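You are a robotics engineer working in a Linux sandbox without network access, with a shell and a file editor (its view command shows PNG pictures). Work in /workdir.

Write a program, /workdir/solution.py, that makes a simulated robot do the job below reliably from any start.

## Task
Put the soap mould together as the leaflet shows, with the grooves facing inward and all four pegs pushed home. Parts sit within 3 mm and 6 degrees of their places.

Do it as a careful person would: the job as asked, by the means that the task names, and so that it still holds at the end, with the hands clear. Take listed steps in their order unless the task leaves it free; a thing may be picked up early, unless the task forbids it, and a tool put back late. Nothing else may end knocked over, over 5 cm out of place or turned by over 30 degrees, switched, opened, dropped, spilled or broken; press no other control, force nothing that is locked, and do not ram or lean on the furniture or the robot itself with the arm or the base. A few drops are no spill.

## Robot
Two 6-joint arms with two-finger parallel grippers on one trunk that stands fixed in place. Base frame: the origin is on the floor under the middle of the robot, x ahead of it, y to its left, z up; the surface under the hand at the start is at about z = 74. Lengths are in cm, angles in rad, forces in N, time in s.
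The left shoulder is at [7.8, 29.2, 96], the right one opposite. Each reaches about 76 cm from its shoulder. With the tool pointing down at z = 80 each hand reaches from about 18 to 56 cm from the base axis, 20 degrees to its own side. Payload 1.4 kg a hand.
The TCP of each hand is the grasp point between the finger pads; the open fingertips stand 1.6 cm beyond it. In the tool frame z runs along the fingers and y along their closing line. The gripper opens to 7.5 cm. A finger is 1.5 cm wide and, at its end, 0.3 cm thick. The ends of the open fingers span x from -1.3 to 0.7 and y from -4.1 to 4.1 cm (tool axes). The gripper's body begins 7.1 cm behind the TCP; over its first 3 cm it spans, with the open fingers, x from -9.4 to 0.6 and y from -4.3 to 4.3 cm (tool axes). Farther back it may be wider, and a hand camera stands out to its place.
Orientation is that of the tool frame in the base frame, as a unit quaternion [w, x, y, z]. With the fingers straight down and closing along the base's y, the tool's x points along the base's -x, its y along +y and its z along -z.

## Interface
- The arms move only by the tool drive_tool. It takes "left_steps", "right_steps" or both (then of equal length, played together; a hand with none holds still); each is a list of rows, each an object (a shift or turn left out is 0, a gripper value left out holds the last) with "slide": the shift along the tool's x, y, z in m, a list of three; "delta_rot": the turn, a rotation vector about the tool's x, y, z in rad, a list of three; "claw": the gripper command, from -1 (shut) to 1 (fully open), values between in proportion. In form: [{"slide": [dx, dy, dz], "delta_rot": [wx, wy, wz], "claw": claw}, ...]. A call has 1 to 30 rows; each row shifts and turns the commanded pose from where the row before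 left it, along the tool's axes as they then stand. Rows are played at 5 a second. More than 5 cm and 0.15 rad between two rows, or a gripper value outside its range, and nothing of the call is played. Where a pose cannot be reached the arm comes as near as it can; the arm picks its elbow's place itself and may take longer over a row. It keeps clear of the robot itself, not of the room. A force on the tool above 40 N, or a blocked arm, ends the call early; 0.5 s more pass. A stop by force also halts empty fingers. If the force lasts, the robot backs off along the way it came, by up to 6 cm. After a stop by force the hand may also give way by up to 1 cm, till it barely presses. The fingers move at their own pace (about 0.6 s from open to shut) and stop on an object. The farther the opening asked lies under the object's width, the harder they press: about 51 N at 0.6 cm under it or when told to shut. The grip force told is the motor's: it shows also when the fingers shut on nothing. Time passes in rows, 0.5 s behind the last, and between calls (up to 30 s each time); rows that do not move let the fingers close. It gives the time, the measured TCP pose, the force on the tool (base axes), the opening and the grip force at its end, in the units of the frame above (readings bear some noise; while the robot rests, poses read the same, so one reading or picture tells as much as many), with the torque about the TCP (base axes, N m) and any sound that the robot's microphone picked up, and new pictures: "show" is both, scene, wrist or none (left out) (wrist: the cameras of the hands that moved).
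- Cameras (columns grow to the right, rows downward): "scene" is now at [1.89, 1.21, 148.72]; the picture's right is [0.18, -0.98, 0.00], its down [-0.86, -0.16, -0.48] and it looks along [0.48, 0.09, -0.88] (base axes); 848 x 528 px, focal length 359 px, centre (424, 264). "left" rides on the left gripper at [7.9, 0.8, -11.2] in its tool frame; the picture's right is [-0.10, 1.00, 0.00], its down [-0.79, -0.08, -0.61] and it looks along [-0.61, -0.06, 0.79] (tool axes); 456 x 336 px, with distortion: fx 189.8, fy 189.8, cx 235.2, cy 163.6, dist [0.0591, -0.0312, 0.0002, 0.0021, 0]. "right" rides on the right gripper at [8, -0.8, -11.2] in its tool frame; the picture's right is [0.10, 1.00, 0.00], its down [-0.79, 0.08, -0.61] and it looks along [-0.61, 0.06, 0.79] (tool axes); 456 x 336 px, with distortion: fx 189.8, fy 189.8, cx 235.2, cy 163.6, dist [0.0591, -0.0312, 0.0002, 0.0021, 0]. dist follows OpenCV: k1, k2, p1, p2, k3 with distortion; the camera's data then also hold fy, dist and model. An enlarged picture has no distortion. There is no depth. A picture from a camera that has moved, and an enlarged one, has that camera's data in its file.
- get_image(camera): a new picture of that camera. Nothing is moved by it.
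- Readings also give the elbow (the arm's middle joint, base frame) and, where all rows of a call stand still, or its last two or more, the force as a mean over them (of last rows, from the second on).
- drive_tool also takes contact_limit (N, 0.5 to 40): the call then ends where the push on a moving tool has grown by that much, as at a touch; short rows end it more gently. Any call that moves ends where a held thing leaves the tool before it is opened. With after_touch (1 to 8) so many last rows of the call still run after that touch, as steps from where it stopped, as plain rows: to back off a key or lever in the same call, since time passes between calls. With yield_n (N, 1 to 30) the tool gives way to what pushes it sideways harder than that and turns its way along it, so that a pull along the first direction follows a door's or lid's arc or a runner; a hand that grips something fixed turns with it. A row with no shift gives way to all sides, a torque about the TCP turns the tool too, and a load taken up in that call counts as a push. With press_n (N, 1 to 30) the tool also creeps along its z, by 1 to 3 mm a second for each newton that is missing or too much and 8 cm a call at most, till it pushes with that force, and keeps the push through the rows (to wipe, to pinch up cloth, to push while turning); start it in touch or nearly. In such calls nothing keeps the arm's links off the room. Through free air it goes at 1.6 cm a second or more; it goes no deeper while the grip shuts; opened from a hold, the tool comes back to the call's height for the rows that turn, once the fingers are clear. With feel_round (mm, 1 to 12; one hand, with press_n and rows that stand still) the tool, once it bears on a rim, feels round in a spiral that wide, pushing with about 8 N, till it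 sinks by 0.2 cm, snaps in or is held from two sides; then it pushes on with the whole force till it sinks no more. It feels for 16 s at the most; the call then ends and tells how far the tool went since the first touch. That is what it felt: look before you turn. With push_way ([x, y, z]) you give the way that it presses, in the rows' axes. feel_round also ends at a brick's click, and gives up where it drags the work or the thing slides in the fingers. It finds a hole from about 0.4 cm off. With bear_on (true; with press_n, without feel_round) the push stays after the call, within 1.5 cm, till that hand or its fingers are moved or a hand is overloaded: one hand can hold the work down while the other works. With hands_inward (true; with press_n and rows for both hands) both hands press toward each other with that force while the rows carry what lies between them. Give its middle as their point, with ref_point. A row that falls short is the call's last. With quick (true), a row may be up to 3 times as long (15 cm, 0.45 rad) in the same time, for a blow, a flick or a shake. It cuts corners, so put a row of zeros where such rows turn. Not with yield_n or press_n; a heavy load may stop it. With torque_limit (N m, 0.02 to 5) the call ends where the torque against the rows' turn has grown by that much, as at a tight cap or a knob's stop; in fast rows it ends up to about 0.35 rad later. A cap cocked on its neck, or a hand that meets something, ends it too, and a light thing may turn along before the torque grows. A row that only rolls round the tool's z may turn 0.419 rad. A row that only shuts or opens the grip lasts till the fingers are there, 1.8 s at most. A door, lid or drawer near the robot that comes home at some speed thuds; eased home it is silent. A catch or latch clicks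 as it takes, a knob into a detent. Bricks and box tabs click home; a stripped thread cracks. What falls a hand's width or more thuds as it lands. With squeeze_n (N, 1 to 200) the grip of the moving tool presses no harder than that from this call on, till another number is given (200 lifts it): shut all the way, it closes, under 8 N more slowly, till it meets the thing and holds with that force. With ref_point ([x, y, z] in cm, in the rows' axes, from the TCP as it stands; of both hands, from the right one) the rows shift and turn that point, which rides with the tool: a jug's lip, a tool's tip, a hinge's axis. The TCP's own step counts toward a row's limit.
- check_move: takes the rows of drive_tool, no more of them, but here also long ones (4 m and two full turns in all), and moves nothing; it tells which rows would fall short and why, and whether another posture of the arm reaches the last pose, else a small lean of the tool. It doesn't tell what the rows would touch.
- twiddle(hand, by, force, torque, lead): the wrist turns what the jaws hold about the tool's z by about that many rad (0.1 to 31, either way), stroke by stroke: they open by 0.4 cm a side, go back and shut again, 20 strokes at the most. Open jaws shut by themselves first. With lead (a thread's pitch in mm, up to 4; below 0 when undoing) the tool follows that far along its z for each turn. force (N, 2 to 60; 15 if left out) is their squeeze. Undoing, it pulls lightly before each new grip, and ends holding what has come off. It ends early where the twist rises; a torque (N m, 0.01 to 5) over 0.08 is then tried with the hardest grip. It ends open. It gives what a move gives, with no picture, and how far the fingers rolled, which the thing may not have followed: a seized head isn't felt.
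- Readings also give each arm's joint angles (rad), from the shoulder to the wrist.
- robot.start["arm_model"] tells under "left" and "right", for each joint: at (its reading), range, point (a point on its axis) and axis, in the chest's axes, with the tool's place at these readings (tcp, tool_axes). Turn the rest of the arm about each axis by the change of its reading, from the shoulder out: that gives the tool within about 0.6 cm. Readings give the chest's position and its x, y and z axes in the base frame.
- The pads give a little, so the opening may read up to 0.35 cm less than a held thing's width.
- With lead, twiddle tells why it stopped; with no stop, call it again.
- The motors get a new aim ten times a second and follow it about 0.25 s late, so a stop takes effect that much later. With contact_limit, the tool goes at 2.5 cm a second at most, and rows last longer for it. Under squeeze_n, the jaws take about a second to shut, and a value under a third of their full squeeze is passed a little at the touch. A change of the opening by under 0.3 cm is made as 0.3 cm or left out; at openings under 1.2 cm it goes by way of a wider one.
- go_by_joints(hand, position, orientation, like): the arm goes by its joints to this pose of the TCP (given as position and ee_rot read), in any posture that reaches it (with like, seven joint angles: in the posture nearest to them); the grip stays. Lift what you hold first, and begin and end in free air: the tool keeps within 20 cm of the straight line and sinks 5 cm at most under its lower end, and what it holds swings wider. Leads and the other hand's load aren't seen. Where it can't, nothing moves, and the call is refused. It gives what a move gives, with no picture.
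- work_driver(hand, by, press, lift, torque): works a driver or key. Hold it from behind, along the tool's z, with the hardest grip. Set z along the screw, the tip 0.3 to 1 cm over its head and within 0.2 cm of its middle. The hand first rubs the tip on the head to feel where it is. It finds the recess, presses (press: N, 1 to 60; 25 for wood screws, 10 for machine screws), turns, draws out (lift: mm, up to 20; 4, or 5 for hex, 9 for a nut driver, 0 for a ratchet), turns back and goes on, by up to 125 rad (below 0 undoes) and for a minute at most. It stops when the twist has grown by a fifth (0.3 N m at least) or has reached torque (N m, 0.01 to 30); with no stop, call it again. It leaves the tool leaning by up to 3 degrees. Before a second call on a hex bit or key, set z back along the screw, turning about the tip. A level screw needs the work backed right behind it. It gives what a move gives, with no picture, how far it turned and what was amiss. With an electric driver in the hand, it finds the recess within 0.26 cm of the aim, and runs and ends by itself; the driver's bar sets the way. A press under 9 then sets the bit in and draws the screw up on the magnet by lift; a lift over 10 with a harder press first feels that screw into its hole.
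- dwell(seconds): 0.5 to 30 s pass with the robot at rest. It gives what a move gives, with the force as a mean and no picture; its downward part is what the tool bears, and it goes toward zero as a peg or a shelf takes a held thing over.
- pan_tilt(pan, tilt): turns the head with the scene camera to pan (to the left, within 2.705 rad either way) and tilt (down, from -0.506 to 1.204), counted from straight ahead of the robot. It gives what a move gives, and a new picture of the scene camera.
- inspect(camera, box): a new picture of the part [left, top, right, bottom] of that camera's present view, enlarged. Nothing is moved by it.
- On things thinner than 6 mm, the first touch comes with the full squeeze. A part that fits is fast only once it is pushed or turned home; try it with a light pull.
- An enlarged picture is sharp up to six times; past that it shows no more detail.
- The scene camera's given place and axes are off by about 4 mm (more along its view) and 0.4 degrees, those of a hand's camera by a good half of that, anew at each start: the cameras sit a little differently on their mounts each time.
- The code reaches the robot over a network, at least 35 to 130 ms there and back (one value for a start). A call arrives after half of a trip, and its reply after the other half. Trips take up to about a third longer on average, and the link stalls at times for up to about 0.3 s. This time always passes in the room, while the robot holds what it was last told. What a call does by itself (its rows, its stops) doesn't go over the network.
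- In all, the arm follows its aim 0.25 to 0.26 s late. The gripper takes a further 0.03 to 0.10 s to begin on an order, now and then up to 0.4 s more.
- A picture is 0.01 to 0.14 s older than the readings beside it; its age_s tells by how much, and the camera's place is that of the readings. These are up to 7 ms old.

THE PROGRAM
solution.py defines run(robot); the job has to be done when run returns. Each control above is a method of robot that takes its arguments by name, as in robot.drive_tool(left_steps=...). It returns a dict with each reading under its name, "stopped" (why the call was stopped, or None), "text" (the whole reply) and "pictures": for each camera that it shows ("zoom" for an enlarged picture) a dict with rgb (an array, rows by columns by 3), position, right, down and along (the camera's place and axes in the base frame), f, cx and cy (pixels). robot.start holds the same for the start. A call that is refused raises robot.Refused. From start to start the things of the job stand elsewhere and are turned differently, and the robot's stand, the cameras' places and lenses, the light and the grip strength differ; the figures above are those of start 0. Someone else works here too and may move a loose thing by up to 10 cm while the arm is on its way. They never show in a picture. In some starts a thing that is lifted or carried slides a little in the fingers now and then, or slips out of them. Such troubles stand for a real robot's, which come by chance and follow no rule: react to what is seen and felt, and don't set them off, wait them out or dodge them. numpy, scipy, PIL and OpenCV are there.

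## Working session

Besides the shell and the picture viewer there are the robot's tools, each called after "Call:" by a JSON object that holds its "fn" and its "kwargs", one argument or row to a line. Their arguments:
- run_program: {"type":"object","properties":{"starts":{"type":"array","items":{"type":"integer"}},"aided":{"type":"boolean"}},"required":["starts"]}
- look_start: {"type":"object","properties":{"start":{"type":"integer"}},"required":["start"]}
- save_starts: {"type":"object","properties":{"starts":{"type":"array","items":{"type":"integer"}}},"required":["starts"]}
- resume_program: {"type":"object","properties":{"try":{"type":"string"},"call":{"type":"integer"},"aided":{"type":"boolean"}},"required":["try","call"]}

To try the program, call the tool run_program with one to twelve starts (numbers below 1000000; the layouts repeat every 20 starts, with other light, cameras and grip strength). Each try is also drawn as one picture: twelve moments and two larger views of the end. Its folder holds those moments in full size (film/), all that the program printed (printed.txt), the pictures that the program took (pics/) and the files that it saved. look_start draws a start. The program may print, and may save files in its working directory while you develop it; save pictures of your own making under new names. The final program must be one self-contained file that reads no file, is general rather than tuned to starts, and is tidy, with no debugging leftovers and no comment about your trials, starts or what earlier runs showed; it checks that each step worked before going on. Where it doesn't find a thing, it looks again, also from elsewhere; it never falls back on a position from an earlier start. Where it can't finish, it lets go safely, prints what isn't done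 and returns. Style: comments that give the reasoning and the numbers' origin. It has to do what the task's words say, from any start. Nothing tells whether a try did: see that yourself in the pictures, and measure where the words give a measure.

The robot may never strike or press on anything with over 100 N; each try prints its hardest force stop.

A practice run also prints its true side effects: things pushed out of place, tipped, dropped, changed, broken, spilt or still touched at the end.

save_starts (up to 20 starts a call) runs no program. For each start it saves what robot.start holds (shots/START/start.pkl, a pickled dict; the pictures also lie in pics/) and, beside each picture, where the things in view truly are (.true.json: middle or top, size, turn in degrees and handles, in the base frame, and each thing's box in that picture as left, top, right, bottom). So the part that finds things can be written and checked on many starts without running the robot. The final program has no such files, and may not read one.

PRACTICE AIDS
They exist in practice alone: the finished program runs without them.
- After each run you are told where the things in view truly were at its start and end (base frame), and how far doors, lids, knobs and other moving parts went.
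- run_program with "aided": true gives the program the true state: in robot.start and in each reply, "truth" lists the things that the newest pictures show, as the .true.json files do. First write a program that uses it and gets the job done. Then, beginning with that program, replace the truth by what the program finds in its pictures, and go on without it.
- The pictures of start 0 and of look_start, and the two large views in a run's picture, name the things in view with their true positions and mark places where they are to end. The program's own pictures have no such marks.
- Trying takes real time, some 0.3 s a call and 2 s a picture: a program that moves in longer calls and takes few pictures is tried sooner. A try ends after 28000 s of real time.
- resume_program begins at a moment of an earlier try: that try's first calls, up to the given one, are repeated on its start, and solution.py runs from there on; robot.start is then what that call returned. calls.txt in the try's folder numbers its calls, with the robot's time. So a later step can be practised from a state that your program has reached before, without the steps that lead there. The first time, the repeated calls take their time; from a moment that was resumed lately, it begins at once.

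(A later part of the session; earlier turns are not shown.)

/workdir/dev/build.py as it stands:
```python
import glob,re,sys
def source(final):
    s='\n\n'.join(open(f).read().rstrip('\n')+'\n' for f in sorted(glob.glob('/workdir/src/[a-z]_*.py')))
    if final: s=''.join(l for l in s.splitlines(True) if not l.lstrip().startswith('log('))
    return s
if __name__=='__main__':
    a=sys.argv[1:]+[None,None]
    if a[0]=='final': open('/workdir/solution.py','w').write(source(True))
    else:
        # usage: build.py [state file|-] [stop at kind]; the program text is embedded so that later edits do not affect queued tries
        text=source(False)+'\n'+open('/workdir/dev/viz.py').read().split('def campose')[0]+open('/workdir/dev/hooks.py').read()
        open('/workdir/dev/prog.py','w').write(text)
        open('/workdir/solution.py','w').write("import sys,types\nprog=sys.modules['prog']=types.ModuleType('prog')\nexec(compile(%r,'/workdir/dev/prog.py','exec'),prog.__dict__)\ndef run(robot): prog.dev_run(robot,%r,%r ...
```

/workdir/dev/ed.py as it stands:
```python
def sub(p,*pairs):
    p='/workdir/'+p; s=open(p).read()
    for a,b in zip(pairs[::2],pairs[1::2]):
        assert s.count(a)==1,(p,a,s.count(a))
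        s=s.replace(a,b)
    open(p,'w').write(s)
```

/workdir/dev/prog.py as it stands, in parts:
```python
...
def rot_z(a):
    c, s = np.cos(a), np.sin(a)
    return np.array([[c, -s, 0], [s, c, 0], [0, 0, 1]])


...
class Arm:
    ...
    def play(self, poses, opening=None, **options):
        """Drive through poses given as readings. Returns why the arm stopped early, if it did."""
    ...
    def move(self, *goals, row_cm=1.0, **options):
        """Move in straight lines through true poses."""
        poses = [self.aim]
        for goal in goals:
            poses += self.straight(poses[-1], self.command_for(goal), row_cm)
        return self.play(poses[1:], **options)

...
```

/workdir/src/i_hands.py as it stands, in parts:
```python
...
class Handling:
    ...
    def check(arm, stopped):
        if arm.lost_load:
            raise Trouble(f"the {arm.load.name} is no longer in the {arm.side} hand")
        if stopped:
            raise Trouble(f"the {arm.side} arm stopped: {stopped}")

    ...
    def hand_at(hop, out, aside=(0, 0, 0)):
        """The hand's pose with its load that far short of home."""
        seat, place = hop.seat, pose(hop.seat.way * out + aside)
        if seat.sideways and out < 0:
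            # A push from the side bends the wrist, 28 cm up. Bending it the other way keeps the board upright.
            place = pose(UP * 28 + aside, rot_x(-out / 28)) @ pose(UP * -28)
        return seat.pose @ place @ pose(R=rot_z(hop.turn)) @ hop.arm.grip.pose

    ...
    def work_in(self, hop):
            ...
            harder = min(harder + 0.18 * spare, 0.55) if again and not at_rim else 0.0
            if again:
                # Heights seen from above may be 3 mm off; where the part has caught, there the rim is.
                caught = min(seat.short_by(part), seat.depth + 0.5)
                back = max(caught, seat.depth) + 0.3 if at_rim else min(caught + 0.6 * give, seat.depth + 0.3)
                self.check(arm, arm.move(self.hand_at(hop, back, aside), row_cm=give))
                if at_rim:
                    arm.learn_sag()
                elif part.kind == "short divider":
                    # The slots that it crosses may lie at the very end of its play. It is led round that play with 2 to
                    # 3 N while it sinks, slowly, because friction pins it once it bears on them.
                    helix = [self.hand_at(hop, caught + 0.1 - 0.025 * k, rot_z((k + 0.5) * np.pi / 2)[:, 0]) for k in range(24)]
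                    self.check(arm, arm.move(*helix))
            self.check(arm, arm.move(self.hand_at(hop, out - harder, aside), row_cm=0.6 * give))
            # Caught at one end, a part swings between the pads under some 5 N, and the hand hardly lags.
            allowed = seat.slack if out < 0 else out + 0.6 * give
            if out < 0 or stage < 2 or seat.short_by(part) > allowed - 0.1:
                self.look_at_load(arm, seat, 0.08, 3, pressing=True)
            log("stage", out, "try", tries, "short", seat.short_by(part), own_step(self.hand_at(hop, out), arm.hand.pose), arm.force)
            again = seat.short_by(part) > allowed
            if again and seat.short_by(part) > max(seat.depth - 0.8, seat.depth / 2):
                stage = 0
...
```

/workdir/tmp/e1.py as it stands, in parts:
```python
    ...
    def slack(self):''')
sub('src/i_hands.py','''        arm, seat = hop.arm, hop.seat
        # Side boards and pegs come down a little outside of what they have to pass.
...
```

```bash
cd /workdir/dev; cat > e.py <<'EOF'
from ed import sub
sub('src/i_hands.py', '''                elif part.kind == "short divider":
                    # The slots that it crosses may lie at the very end of its play. It is led round that play with 2 to
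                    # 3 N while it sinks, slowly, because friction pins it once it bears on them.
                    helix = [self.hand_at(hop, caught + 0.1 - 0.025 * k, rot_z((k + 0.5) * np.pi / 2)[:, 0]) for k in range(24)]
                    self.check(arm, arm.move(*helix))
''', '''                elif part.kind == "short divider" and not nearly_home:
                    # The slots that it crosses may lie at the very end of its play. It is led round that play with
                    # 2 to 4 N while it sinks, slowly, because friction pins it once it bears on them.
                    corner = np.array([1, 1, 0]) * (0.7 + 0.07 * tries)
                    helix = [self.hand_at(hop, caught + 0.1 - 0.025 * k, rot_z(k * np.pi / 2) @ corner) for k in range(24)]
                    self.check(arm, arm.move(*helix))
''')
EOF
python e.py; cd ..; python dev/build.py - ; tail -30 solution.py | head -5
```

```text
import sys,types
prog=sys.modules['prog']=types.ModuleType('prog')
exec(compile('import collections\nimport contextlib\nimport copy\nimport functools\nimport itertools\n\nimport cv2\nimport numpy as np\nfrom scipy.spatial import ConvexHull, cKDTree\nfrom scipy.spatial.transform import Rotation\n\n# ---------------------------------------------------------------------------\n# Poses. A pose is a 4x4 matrix, lengths are in cm, angles in rad.\n# ---------------------------------------------------------------------------\n\nDEG = np.pi / 180\nUP = np.array([0.0, 0.0, 1.0])\n\n\ndef rot_x(a):\n    c, s = np.cos(a), np.sin(a)\n    return np.array([[1, 0, 0], [0, c, -s], [0, s, c]])\n\n\ndef rot_y(a):\n    c, s = np.cos(a), np.sin(a)\n    return np.array([[c, 0, s], [0, 1, 0], [-s, 0, c]])\n\n\ndef rot_z(a):\n    c, s = np.cos(a), np.sin(a)\n    return np.array([[c, -s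, 0], [s, c, 0], [0, 0, 1]])\n\n\ndef rot_exp(v):\n    return cv2.Rodrigues(np.asarray(v, float).reshape(3, 1))[0]\n\n\ndef rot_log(R):\n    return Rotation.from_matrix(R).as_rotvec()\n\n\ndef pose(p=(0, 0, 0), R=None):\n    T = np.eye(4)\n    T[:3, 3] = p\n    if R is not None:\n        T[:3, :3] = R\n    return T\n\n\ndef inv(T):\n    return pose(-T[:3, :3].T @ T[:3, 3], T[:3, :3].T)\n\n\ndef apply(T, points):\n    return np.asarray(points, float) @ T[:3, :3].T + T[:3, 3]\n\n\ndef shifted(T, d):\n    """T moved by d along the room\'s axes; T may be an array of poses."""\n    T = T.copy()\n    T[..., :3, 3] += d\n    return T\n\n\ndef nudged(T, step):\n    """T shifted by step[:3] and turned by step[3:] about its own origin, in the room\'s axes."""\n    return pose(T[:3, 3] + step[:3], rot_exp(step[3:]) @ T[:3, :3])\n\n\ndef step_between(A, B):\n    """The step with nudged(A, step) == B."""\n    return np.r_[B[:3, 3] - A[:3, 3], rot_log(B[:3, :3] @ A[:3, :3].T)]\n\n\ndef stepped(step):\n    """Where a step along and about a frame\'s own axes leads, seen from that frame."""\n    return pose(step[:3], rot_exp(step[3:]))\n\n\ndef own_step(A, B):\n    """The step with A @ stepped(step) == B."""\n    return step_between(np.eye(4), inv(A) @ B)\n\n\ndef doubt_of(cm, deg):\n    """Spreads along and about a frame\'s own axes; each argument is one number or three."""\n    return np.r_[np.broadcast_to(cm, 3), np.broadcast_to(deg, 3) * DEG]\n\n\ndef apart(A, B):\n    """Distance and angle between two poses."""\n    step = step_between(A, B)\n    return np.linalg.norm(step[:3]), np.linalg.norm(step[3:])\n\n\ndef yaw_of(T):\n    return np.arctan2(T[1, 0], T[0, 0])\n\n\ndef tilt_of(T):\n    return np.arccos(np.clip(T[2, 2], -1, 1))\n\n\ndef wrap(a):\n    return (a + np.pi) % (2 * np.pi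) - np.pi\n\n\ndef unit(v):\n    v = np.asarray(v, float)\n    return v / np.maximum(np.linalg.norm(v, axis=-1, keepdims=True), 1e-12)\n\n\n# ---------------------------------------------------------------------------\n# Arm kinematics. The link lengths are those of the robot\'s arm_model. Joints\n# here are (heading, shoulder, elbow, wrist pitch, wrist side, roll), counted\n# the same way for both arms.\n# ---------------------------------------------------------------------------\n\nARM_ROOT = {"left": np.array([6.0, 30.0, 96.0]), "right": np.array([6.0, -30.0, 96.0])}\nSHOULDER_OUT, UPPER_ARM, WRIST_LINK = 2.0, 26.4, 7.4\nFOREARM, FOREARM_BEND = np.hypot(24.5, 6.0), np.arctan2(6.0, 24.5)\nWRIST_TO_TCP = np.array([4.4, 0.0, 16.63])\nJOINT_LOW = np.array([-2.583, -1.535, FOREARM_BEND, -1.535, -1.535, -2.059])\nJOINT_HIGH = np.array([2.583, 2.059, 3.054, 1.535, 1.535, 2.059])\n\n\ndef arm_frames(side, q):\n    """Frames of the upper arm, forearm, wrist link and TCP."""\n    heading = rot_z(q[0])\n    upper = pose(ARM_ROOT[side] + heading[:, 0] * SHOULDER_OUT, heading @ rot_y(q[1]))\n    fore = upper @ pose([0, 0, UPPER_ARM], rot_y(q[2] - FOREARM_BEND))\n    wrist = fore @ pose([0, 0, FOREARM], rot_y(q[3] + FOREARM_BEND))\n    tool = wrist @ pose([0, 0, WRIST_LINK], rot_x(q[4]) @ rot_z(q[5])) @ pose(WRIST_TO_TCP)\n    return upper, fore, wrist, tool\n\n\ndef tool_pose(side, q):\n    return arm_frames(side, q)[3]\n\n\ndef joints_for(side, T):\n    """Elbow-up joint angles for one TCP pose or an array of them; beyond its length the arm is stretched out."""\n    R = T[..., :3, :3]\n    x, y, z = np.moveaxis(T[..., :3, 3] - R @ WRIST_TO_TCP - ARM_ROOT[side], -1, 0)\n    heading = np.arctan2(y, x)\n    c, s = np.cos(heading)[..., None], np.sin(heading)[..., None]\n    ahead, across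 = c * R[..., 0, :] + s * R[..., 1, :], c * R[..., 1, :] - s * R[..., 0, :]\n    aside = -np.arcsin(np.clip(across[..., 2], -1, 1))\n    pitch = np.arctan2(ahead[..., 2], R[..., 2, 2]) % (2 * np.pi)\n    roll = np.arctan2(across[..., 0], across[..., 1])\n    out = np.hypot(x, y) - SHOULDER_OUT - WRIST_LINK * np.sin(pitch)\n    up = z - WRIST_LINK * np.cos(pitch)\n    bend = np.arccos(np.clip((out**2 + up**2 - UPPER_ARM**2 - FOREARM**2) / (2 * UPPER_ARM * FOREARM), -1, 1))\n    shoulder = np.arctan2(out, up) - np.arctan2(FOREARM * np.sin(bend), UPPER_ARM + FOREARM * np.cos(bend))\n    elbow = bend + FOREARM_BEND\n    return np.stack([heading, shoulder, elbow, pitch - shoulder - elbow, aside, roll], -1)\n\n\ndef downward(heading, pitch):\n    """Tool axes with x toward heading and the fingers down; pitch swings the fingertips away from x."""\n    return rot_z(heading) @ rot_x(np.pi) @ rot_y(-pitch)\n\n\n# ---------------------------------------------------------------------------\n# Shapes: convex pieces (for lines of sight and clearance) and sharp edges\n# (for matching with pictures).\n# ---------------------------------------------------------------------------\n\nUNKNOWN, TABLE, RED_WOOD, PALE_WOOD, BROWN_WOOD, DARK_WOOD, WHITE, RACK_WOOD, ROBOT, HOLE = range(10)\n\n\ndef box(x0, x1, y0, y1, z0, z1):\n    return np.sort([[x0, y0, z0], [x1, y1, z1]], axis=0).astype(float)\n\n\ndef corners(b):\n    return np.array(list(itertools.product(*b.T)))\n\n\ndef ring(x, y, z, r, n=12):\n    a = np.arange(n) * 2 * np.pi / n\n    return np.c_[x + r * np.cos(a), y + r * np.sin(a), np.full(n, z)]\n\n\nclass Shape:\n    def __init__(self, material):\n        self.material = material\n        self.hulls, self.edges, self.rims, self.rounds, self.recesses = [], [], [], [], []\n\n    def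 blocks(self, solid, cuts=(), shaded=True):\n        """Add boxes with boxes cut out of them. Cuts lie in the shade unless told otherwise."""\n        every = np.array(list(solid) + list(cuts))\n        grid = [np.unique(every[:, :, k].round(4)) for k in range(3)]\n        mid = np.stack(np.meshgrid(*[(g[1:] + g[:-1]) / 2 for g in grid], indexing="ij"), -1)\n\n        def within(boxes):\n            return sum((((mid > b[0]) & (mid < b[1])).all(-1) for b in boxes), np.zeros(mid.shape[:3])) > 0\n\n        full = within(solid) & ~within(cuts)\n        for axis in range(3):\n            # A grid line is an edge where one or three of the four cells round it are filled.\n            b, c = [k for k in range(3) if k != axis]\n            cells = np.pad(full.transpose(b, c, axis), 1).astype(int)\n            sharp = (cells[1:, 1:] + cells[:-1, 1:] + cells[1:, :-1] + cells[:-1, :-1]) % 2\n            change = np.diff(sharp, axis=2)\n            for (i, j, first), (_, _, last) in zip(np.argwhere(change > 0), np.argwhere(change < 0)):\n                ends = np.zeros((2, 3))\n                ends[:, b], ends[:, c], ends[:, axis] = grid[b][i], grid[c][j], grid[axis][[first, last]]\n                self.edges.append(ends)\n        todo = full.copy()\n        while todo.any():\n            low = np.argwhere(todo)[0]\n            high = low + 1\n            for axis in (2, 0, 1):\n                grow = np.eye(3, dtype=int)[axis]\n                while high[axis] < full.shape[axis] and full[tuple(map(slice, low, high + grow))].all():\n                    high = high + grow\n            todo[tuple(map(slice, low, high))] = False\n            self.hulls.append(corners(np.array([[g[i] for g, i in zip(grid, end)] for end in (low, high)])))\n        if shaded:\n            self.recesses +=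 list(cuts)\n        return self\n\n    def hull(self, points):\n        self.hulls.append(np.asarray(points, float))\n        return self\n\n    def loop(self, points, into=None):\n        (self.edges if into is None else into).extend(np.stack([points, np.roll(points, -1, 0)], 1))\n        return self\n\n    def turned(self, x, y, profile, creases=()):\n        """Add an upright turned piece from (z, radius) pairs; creases lists the pairs that show as circles."""\n        for (z0, r0), (z1, r1) in zip(profile, profile[1:]):\n            if z1 > z0:\n                self.hull(np.vstack([ring(x, y, z0, r0 * 1.01), ring(x, y, z1, r1 * 1.01)]))\n                self.rounds.append((x, y, z0, z1, r0, r1))\n        for k in creases:\n            self.loop(ring(x, y, profile[k][0], profile[k][1] * 1.03))\n        return self\n\n    def bore(self, x, y, z, r):\n        """Add the rim of a round hole in an upper face."""\n        return self.loop(ring(x, y, z, r * 1.03), self.rims)\n\n    def done(self):\n        planes = [np.unique(ConvexHull(h).equations.round(4), axis=0) for h in self.hulls]\n        most = max(map(len, planes))\n        self.planes = np.array([np.vstack([p] + [p[:1]] * (most - len(p))) for p in planes], np.float32)\n        self.vertices = np.vstack(self.hulls)\n        self.bounds = np.array([self.vertices.min(0), self.vertices.max(0)])\n        # Long edges are cut up, so that the part in view can be picked out, and are sampled more thinly.\n        pieces, sparse = [], []\n        for a, b in self.edges:\n            n = int(np.linalg.norm(b - a) / 1.5) + 1\n            stops = np.linspace(a, b, n + 1)\n            pieces += list(np.stack([stops[:-1], stops[1:]], 1))\n            sparse += [n > 4] * n\n        self.segments = np.array(pieces + self.rims).reshape(-1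, 2, 3)\n        self.sparse = np.array(sparse + [False] * len(self.rims), bool)\n        self.is_rim = np.arange(len(self.segments)) >= len(pieces)\n        # Points along the edges, some 5 mm apart, for telling how near other things come.\n        along = [self.segments[:, 0] + share * (self.segments[:, 1] - self.segments[:, 0]) for share in (1 / 3, 2 / 3, 1)]\n        points = np.vstack([self.vertices] + along)\n        self.points = points[np.unique((points / 0.25).round(), axis=0, return_index=True)[1]]\n        return self\n\n    def outline(self, eye):\n        """All edges, with the contour lines of the turned pieces as seen from eye."""\n        lines = []\n        for x, y, z0, z1, r0, r1 in self.rounds:\n            to_eye = eye[:2] - [x, y]\n            slope = (r1 - r0) / (z1 - z0)\n            c = (r0 + slope * (eye[2] - z0)) / max(np.hypot(*to_eye), 1e-6)\n            if abs(c) < 0.9:\n                for a in np.arctan2(to_eye[1], to_eye[0]) + np.array([-1, 1]) * np.arccos(c):\n                    lines.append([[x + r * np.cos(a), y + r * np.sin(a), z] for z, r in ((z0, r0), (z1, r1))])\n        no = np.zeros(len(lines), bool)\n        return np.vstack([self.segments, np.reshape(lines, (-1, 2, 3))]), np.r_[self.sparse, no], np.r_[self.is_rim, no]\n\n    def cast(self, eye, rays):\n        """Distance along each unit ray to this shape (inf for a miss) and the normal there."""\n        reach, normal = np.full(len(rays), np.inf), np.zeros((len(rays), 3))\n        with np.errstate(divide="ignore", invalid="ignore"):\n            t = (self.bounds[:, None] - eye) / rays\n            near = np.flatnonzero(np.maximum(t.min(0).max(1), 0) <= t.max(0).min(1))\n            if not len(near):\n                return reach, normal\n            n = self.planes[..., :3].transpose(1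, 0, 2)\n            slope = n @ rays[near].T.astype(np.float32)\n            t = (-(n @ eye + self.planes[..., 3].T))[..., None].astype(np.float32) / slope\n        entering = np.where(slope < 0, t, -np.inf)\n        enter, leave = entering.max(0), np.where(slope >= 0, t, np.inf).min(0)\n        enter[~((enter < leave) & (enter > 0))] = np.inf\n        piece, each = enter.argmin(0), np.arange(len(near))\n        reach[near] = enter[piece, each]\n        normal[near] = self.planes[piece, entering[:, piece, each].argmax(0), :3]\n        return reach, normal\n\n    def gap(self, points):\n        """Distance of points from the shape, on the low side near corners; negative inside."""\n        if not len(points):\n            return np.zeros(0)\n        planes = self.planes.transpose(1, 0, 2)\n        return (planes[..., :3] @ points.T.astype(np.float32) + planes[..., 3:]).max(0).min(0)\n\n    def in_recess(self, points):\n        inside = np.zeros(len(points), bool)\n        for b in self.recesses:\n            inside |= ((points > b[0] - 0.01) & (points < b[1] + 0.01)).all(1)\n        return inside\n\n\nclass Node:\n    """A frame that rides on a parent: a part, a hand, a camera or a link of an arm."""\n\n    def __init__(self, name, local, shape=None, parent=None):\n        self.name, self.local, self.shape, self.parent = name, local, shape, parent\n\n    @property\n    def pose(self):\n        return self.local if self.parent is None else self.parent.pose @ self.local\n\n    @pose.setter\n    def pose(self, T):\n        self.local = T if self.parent is None else inv(self.parent.pose) @ T\n\n    def ride_on(self, parent):\n        T = self.pose\n        self.parent = parent\n        self.pose = T\n\n    def chain(self):\n        return [self] + ([] if self.parent is None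 else self.parent.chain())\n\n\n# ---------------------------------------------------------------------------\n# The parts. Each has x along its length, grooves facing +y and its origin in\n# the middle of its underside. The sizes were measured by fitting these models\n# to enlarged pictures.\n# ---------------------------------------------------------------------------\n\nBASE_TOP, POCKET_DEPTH = 1.8, 0.6\nEND_X, SIDE_Y = 12.92, 8.1             # middles of the mounted end and side boards\nLONG_Y, SHORT_X = (-2.555, 2.555), (-7.368, -2.456, 2.456, 7.368)\nPEG_Y, DOWEL_Y = 9.32, 5.1\nTENON_TOP = 4.08                       # above the end board\'s underside\nRACK_FLOOR, BLOCK_FLOOR, BLOCK_TOP = 0.6, 0.5, 2.75\nSHORT_SLOTS, LONG_SLOTS = (-5.55, -1.85, 1.85, 5.55), (-2.1, 2.1)\nBOTH = (-1, 1)\n\n\ndef end_board():\n    shape = Shape(PALE_WOOD).blocks(\n        [box(-7.41, 7.41, -0.9, 0.9, 0, 5.58), box(-10.59, 10.59, -0.9, 0.9, 2.1, TENON_TOP)],\n        [box(x - 0.325, x + 0.325, 0.5, 1, -1, 6) for x in LONG_Y])\n    for s in BOTH:\n        root = corners(box(s * 10.59, s * 10.59, -0.9, 0.9, 2.1, TENON_TOP))[[0, 1, 3, 2]]\n        tip = corners(box(s * 11, s * 11, -0.68, 0.68, 2.31, 3.87))[[0, 1, 3, 2]]\n        shape.hull(np.vstack([root, tip])).loop(tip).edges.extend(np.stack([root, tip], 1))\n        shape.bore(s * PEG_Y, 0, TENON_TOP, 0.5)\n        shape.turned(s * DOWEL_Y, 0, [(5.58, 0.42), (6.6, 0.42), (7.2, 0.25)], [2])\n    return shape.done()\n\n\ndef rack(length, < truncated 122028 characters >ns whether one was pulled."""\n        world = self.world\n        awkward = [part for part in world.of_kind("batten") if part in world.loose() and part.found and not part.fallen\n                   and self.pulls[part] < 3 and self.batten_cost(part) > self.AWKWARD]\n        ahead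 = world.base.pose[0, 3]\n        bare = len(world.group(world.base)) == 1\n        if bare and self.pulls[world.base] < 2 and (ahead > self.BASE_X[1] or awkward and not self.pulls):\n            pull = max(pulls_for(world, world.base, min(ahead - self.BASE_X[0], 8)), default=None,\n                       key=lambda pull: pull.distance - pull.pitch)\n            if pull is not None:\n                log("PULL base", pull.arm.side, pull.pitch / DEG, pull.distance)\n                self.pulls[world.base] += 1\n                self.surveyed = self.hands.pull(pull)\n                return True\n        return any(self.pull_batten(batten) for batten in awkward)\n\n    # -- mounting -------------------------------------------------------------\n\n    @staticmethod\n    @contextlib.contextmanager\n    def trying(hop):\n        """A grip counts against itself until it has worked, so that a failed plan is not made again and again."""\n        hop.part.mishaps[hop.arm, hop.grip.name] += 1\n        yield\n        hop.part.mishaps[hop.arm, hop.grip.name] -= 1\n\n    def best_route(self, parts, seats, margin):\n        """The seat that is hardest to serve comes first, while the others are still free to set a part down in."""\n        best = [min(filter(None, (Planner(self.world, part, seat, margin).route() for part in parts)),\n                    key=lambda route: route[0].cost, default=None) for seat in seats]\n        return max(filter(None, best), key=lambda route: route[0].cost, default=None)\n\n    def next_hop(self):\n        world, seats = self.world, self.open_seats()\n        held = [arm.load for arm in world.arms if arm.load is not None]\n        if self.busy_with is not None and self.busy_with[1].part is None and self.busy_with[0] in world.things():\n            parts, seats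 = [self.busy_with[0]], [self.busy_with[1]]\n        else:\n            parts = held or [part for part in world.of_kind(seats[0].kind)\n                             if part in world.things() and part.parent is not world.base]\n        route = self.best_route(parts, seats, 0.4) or self.best_route(parts, seats, 0.15)\n        if route is None:\n            self.busy_with = None\n            if any(self.stand_up(part, seats[0]) for part in parts if part.fallen):\n                return\n            if held:\n                return self.set_down(world.holder(held[0]))\n            if any(self.fetch(part) if part.fallen else part.kind == "batten" and self.pull_batten(part) for part in parts):\n                return\n            self.hands.look_round()\n            raise Trouble(f"no {seats[0].kind} can be brought to its place")\n        hop = route[0]\n        log("HOP", hop.part.name, hop.arm.side, hop.grip.name, "->", hop.seat.name, hop.cost, len(route))\n        self.busy_with = hop.part, route[-1].seat\n        with self.trying(hop):\n            if not held:\n                self.hands.take(hop)\n            home = self.hands.put(hop)\n        if not home and hop.seat.parent is world.base:\n            self.mend(hop.part)\n\n    def stand_up(self, part, seat):\n        """Get a part that has fallen over into a hand, upright. Returns whether there was a way."""\n        plans = (Handover(self.world, part, seat, margin) for margin in (0.3, 0.1, -0.1))\n        plan = next((plan for plan in plans if plan.plan()), None)\n        if plan is not None:\n            log("HANDOVER", part.name, plan.margin, plan.give.arm.side, plan.give.grip.name, "->", plan.take.grip.name, plan.take.start / DEG, plan.take.cost, plan.place[:3, 3], yaw_of(plan.place) / DEG, tilt_of(plan.place) / DEG)\n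            with self.trying(plan.give), self.trying(plan.take):\n                self.hands.hand_over(plan)\n            part.fallen = False\n        return plan is not None\n\n    def fetch(self, part):\n        """Pick up a part that lies awkwardly, if only to lay it down in a better place. Returns whether there was a way."""\n        hop = any_pick(self.world, part) if self.fetches[part] < 4 else None\n        if hop is not None:\n            log("FETCH", part.name, hop.arm.side, hop.grip.name, hop.grip.point, hop.grip.attitude[2], hop.cost)\n            self.fetches[part] += 1\n            with self.trying(hop):\n                self.hands.take(hop)\n        return hop is not None\n\n    def mend(self, part):\n        """Bring a mounted part home. The head can\'t tell a long divider that stands proud from one that has left\n        its groove, so both cures are tried in turn."""\n        self.mendings[part] += 1\n        self.surveyed = False\n        log("MEND", part.name, self.mendings[part])\n        if part.kind == "long divider" and self.mendings[part] % 2 == 0 and np.ptp(part.seat.ends_of(part)[:, 2]) > 0.4:\n            return self.hands.prise_back(part)\n        for hop in Planner(self.world, part, part.seat).route(relays=False):\n            self.hands.press_home(hop._replace(turn=hop.start))\n\n    # -- ending ---------------------------------------------------------------\n\n    def set_down(self, arm):\n        """Stand the arm\'s load somewhere safe, or else lay it on the bare table."""\n        part = arm.load\n        seats = [seat for seat in spare_seats(self.world, part) if seat.parent is not self.world.base]\n        routes = (Planner(self.world, part, seat).route(relays=False) for seat in seats * (not arm.grip.flat))\n        route = min(itertools.islice(filter(None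, routes), 10), key=lambda route: route[0].cost, default=None)\n        log("SET DOWN", part.name, route and route[0].seat.name)\n        self.surveyed = False\n        if route and part.mishaps[arm, arm.grip.name] < 4:\n            part.mishaps[arm, arm.grip.name] += 1\n            self.hands.put(route[0])\n        else:\n            self.hands.lay_down(arm)\n\n    def finish(self):\n        """Let go, get the hands clear and say what is left undone."""\n        for arm in self.world.arms:\n            for step in (self.set_down, self.hands.lay_down):\n                with contextlib.suppress(Exception):\n                    if arm.load is not None and not arm.lost_load:\n                        step(arm)\n            with contextlib.suppress(Exception):\n                self.hands.park(arm)\n        undone = [seat.name for seat in sum(self.world.steps, []) if seat.part is None or seat.part in self.proud]\n        if undone or not self.surveyed:\n            print("Not done:", ", ".join(undone) or "the last check of the mould")\n\n\ndef run(robot):\n    Job(robot).run()\n\ndef draw(marks,scale=2):\n    im=cv2.resize(marks.view.rgb,None,fx=scale,fy=scale,interpolation=cv2.INTER_CUBIC); s=marks.support()\n    for uv,a,q in zip(marks.uv,marks.across,s):\n        c=(uv+.5)*scale-.5; t=a[::-1]*[1,-1]*1.0*scale\n        cv2.line(im,tuple(((c-t)*16).astype(int)),tuple(((c+t)*16).astype(int)),(0,255,0) if q>.3 else (255,255,0) if q>.1 else (255,0,255),1,cv2.LINE_AA,4)\n    return im\n# dev only: logging, picture saving and state saving, wrapped round the program\'s classes\nimport time as _time, pickle as _pickle, traceback as _tb, os as _os\n_T0=_time.time(); _LOG=open(\'log.txt\',\'w\'); _N=[0]; _CALLS=[0]; _STOP=[None]; _PICS=[]\ndef _f(x):\n    if isinstance(x,Fit): return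 _save(x)\n    if isinstance(x,np.ndarray):\n        if x.shape==(6,): return \'[\'+\' \'.join(f\'{v:5.2f}\' for v in x[:3])+\' |\'+\' \'.join(f\'{v:4.1f}\' for v in x[3:]/DEG)+\']\'\n        return \'[\'+\' \'.join(f\'{v:.2f}\' for v in x.ravel())+\']\'\n    if isinstance(x,(float,np.floating)): return f\'{x:.2f}\'\n    return str(x)\nclass _Stop(BaseException): pass\nclass _P(_pickle.Pickler):\n    def persistent_id(self,o):\n        if isinstance(o,_Robot): return (\'robot\',)\n        if isinstance(o,TableMap) or isinstance(o,tuple) and len(o)==4 and isinstance(o[0],np.ndarray) and o[0].ndim==3: return (\'none\',)\n        if isinstance(o,Shape): return (\'shape\',next(k for k,v in _shapes().items() if v is o))\n        if isinstance(o,np.ndarray) and o.ndim==3 and o.dtype==np.uint8: return (\'rgb\',o.shape)\ndef _shapes(): return {**SHAPES,**FINGERS,\'palm\':PALM,\'w\':WRIST,\'f\':FOREARM_LINK,\'u\':UPPER_LINK}\ndef _load(path,robot):\n    class U(_pickle.Unpickler):\n        def persistent_load(self,p): return robot if p[0]==\'robot\' else None if p[0]==\'none\' else _shapes()[p[1]] if p[0]==\'shape\' else np.zeros(p[1],np.uint8) if p[0]==\'rgb\' else grips_for(p[1])[p[2]]\n    return U(open(path,\'rb\') if isinstance(path,str) else path).load()\n_STRAY=[None]\ndef log(*a):\n    if isinstance(a[0],str) and a[0]==\'stray\': _STRAY[0]=a[1:]; return\n    if len(a)==1 and isinstance(a[0],Job):\n        _P(open(f\'state_{_CALLS[0]}.pkl\',\'wb\')).dump(a[0]); a=(\'STATE\',_CALLS[0],\'open\',[s.name for s in a[0].open_seats()][:1],len(a[0].open_seats()))\n        print(f\'{_time.time()-_T0:4.0f}\',*map(_f,a),file=_LOG,flush=True)\n        if _os.path.exists(\'/workdir/STOP\') or _STOP[0] and a[3] and a[3][0].startswith(_STOP[0]): raise _Stop\n        return\n    print(f\'{_time.time()-_T0:4.0f}\',*map(_f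,a),file=_LOG,flush=True)\ndef _save(fit):\n    _N[0]+=1\n    ims=[draw(m,1) for m in fit.marks]; H=max(i.shape[0] for i in ims); left=np.zeros((max(H,338*len(ims[:-1])),460,3),np.uint8)\n    for j,i in enumerate(ims[:-1]): left[338*j:338*j+i.shape[0],:i.shape[1]]=i[:,:460]\n    right=np.zeros((left.shape[0],852,3),np.uint8); right[:ims[-1].shape[0],:ims[-1].shape[1]]=ims[-1]\n    cv2.imwrite(f\'look{_N[0]:03d}.jpg\',np.hstack([left,right])[:,:,::-1],[1,85])\n    return f\'look {_N[0]}\'\n_look=Handling.look\ndef _look2(self,arm,middle,doubts,*a,**k):\n    before={n:n.local for n in [arm.hand]+list(doubts)}; un=arm.unseen\n    f=open(f\'pre{_N[0]+1:03d}.pkl\',\'wb\'); _P(f).dump((self,arm,middle,doubts,a,k)); _PICS.clear()\n    try: fit=_look(self,arm,middle,doubts,*a,**k)\n    finally: _pickle.dump([{**p,\'rgb\':cv2.imencode(\'.jpg\',p[\'rgb\'],[1,95,cv2.IMWRITE_JPEG_SAMPLING_FACTOR,cv2.IMWRITE_JPEG_SAMPLING_FACTOR_444])[1]} for p in _PICS],f); f.close()\n    first=next(iter(doubts),None); low=min([(fit.support(p)[0],p.name) for p in fit.parts if fit.support(p)[1]>40],default=(1,\'\'))\n    log(\'  \',fit,f\'{arm.side[0]} un {un:.0f} sup\',\' \'.join(f\'{m.support().mean() if len(m.uv) else 0:.2f}\' for m in fit.marks),f\'low {low[0]:.2f}\',\'hand\',own_step(before[arm.hand],arm.hand.local),\n        *([first.name,own_step(before[first],first.local),f\'{fit.support(first if first in fit.parts else arm.load)[0]:.2f}\' if first in fit.parts or arm.load else \'\'] if first else []))\n    return fit\nHandling.look=_look2\n_play=Arm.play\ndef _play2(self,poses,opening=None,**k):\n    r0=self.reading; s=_play(self,poses,opening,**k)\n    log(f\'   move {self.side[0]} {len(poses)}\',*([f\'open {opening:.1f}\'] if opening is not None else []),f\'gap {self.gap:.2f}\',\'by\',step_between(r0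,poses[-1])[:3],\'lag\',step_between(poses[-1],self.reading),\'F\',self.force.round(0).astype(int).tolist(),s or \'\')\n    return s\nArm.play=_play2\n# practice drops at a random moment of a carry. start // 1000: 1 all kinds, 2 no boards, 3 boards only (and stop at the pegs)\n_START=int((_os.getcwd().split(\'start\')+[\'0\'])[1]); _MODE=_START//1000%10; _RNG=np.random.default_rng(_START); _ARMED=[None]; _TRUTH=collections.deque(maxlen=6)\n_CFG={\'drops\':_MODE,\'stop\':{3:\'peg\',4:\'peg\',5:\'long\'}.get(_MODE)}; _DROPPED=collections.Counter()\n_take=Handling.take\ndef _take2(self,hop):\n    _take(self,hop); board=\'board\' in hop.part.kind\n    p={1:0.22,2:0.3*(not board),3:0.5*board,4:0.8*board,5:0.7*(not board)}.get(_CFG.get(\'drops\'),0)\n    _ARMED[0]=(_RNG.uniform(0.12,1) if _MODE<4 else _RNG.uniform(0.2,0.55)) if _RNG.random()<p and not _DROPPED[hop.part.name] else None\nHandling.take=_take2\ndef _play3(self,poses,opening=None,**k):\n    if _ARMED[0] and self.load is not None and len(poses)>5:\n        n=max(int(_ARMED[0]*len(poses)),1); _ARMED[0]=None; _DROPPED[self.load.name]+=1\n        _play2(self,poses[:n],opening,**k)\n        if _MODE>3: _play2(self,self.straight(self.aim,self.aim@pose(R=rot_x(_RNG.choice(BOTH)*_RNG.uniform(12,28)*DEG))))\n        log(\'DROP\',self.load.name,n,len(poses),self.load.pose[:3,3],yaw_of(self.load.pose)/DEG)\n        _play(self,[self.aim]*2,self.grip.width+1.5); _play(self,[self.aim]*2,0); return \'dropped\'\n    return _play2(self,poses,opening,**k)\nArm.play=_play3\n_search=World.search\ndef _search2(self,thing,table_map):\n    _search(self,thing,table_map)\n    if self.levelled and thing in self.parts and self.from_edge.size>1:\n        with contextlib.suppress(Exception):\n          seen={str(t[\'centre\']):t for ts in _TRUTH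 for t in ts if thing.kind in t[\'name\']}\n          known=[apply(o.pose,o.shape.bounds.mean(0)) for o in self.things() if o.kind==thing.kind and o is not thing]\n          if seen: log(\'   truth\',*[(t[\'centre\'],t[\'yaw\'],t[\'tilt\']) for t in seen.values() if all(np.linalg.norm(k-t[\'centre\'])>1.3 for k in known)],\'mine\',apply(thing.pose,thing.shape.bounds.mean(0)))\nWorld.search=_search2\nclass _Robot:\n    def __init__(s,r): s._r=r; s.start=r.start; s.Refused=r.Refused\n    def __getattr__(s,n):\n        def call(**k):\n            _CALLS[0]+=1; r=getattr(s._r,n)(**k)\n            if n==\'inspect\': _PICS.append(dict(r[\'pictures\'][\'zoom\']))\n            if n==\'inspect\' and k[\'camera\']==\'scene\' and r.get(\'truth\'):\n                _TRUTH.append(r[\'truth\'][\'things\'] if isinstance(r[\'truth\'],dict) and \'things\' in r[\'truth\'] else r[\'truth\'])\n            for key in r:\n                if any(w in key for w in (\'sound\',\'heard\',\'microphone\')): log(\'   SOUND\',key,r[key])\n            return r\n        return call\ndef dev_run(robot,resume,stop=None):\n    R=_Robot(robot); _STOP[0]=stop or _CFG.get(\'stop\')\n    try:\n        if resume:\n            job=_load(\'/workdir/\'+resume,R); _CALLS[0]=int(resume.split(\'_\')[-1][:-4])\n            _CFG.pop(\'drops\',None)\n        else: job=Job(R)\n        job.run()\n    except _Stop: print(\'stopped on purpose\')\n    except Exception: log(_tb.format_exc()); raise\n    log(\'END\',_CALLS[0],\'peak MB\',__import__(\'resource\').getrusage(0).ru_maxrss//1024)\n_load0=_load\ndef _load(path,robot):\n    o=_load0(path,robot)\n    if isinstance(o,Job) and hasattr(o,\'presses\'): o.mendings=collections.Counter()\n    return o\n_log0=log\ndef log(*a):\n    if len(a)==1 and isinstance(a[0],Job) and _STOP[0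] and _STOP[0].isdigit() and len(a[0].world.group(a[0].world.base))>int(_STOP[0]): raise _Stop\n    _log0(*a)\n','/workdir/dev/prog.py','exec'),prog.__dict__)
def run(robot): prog.dev_run(robot,None,None)
```

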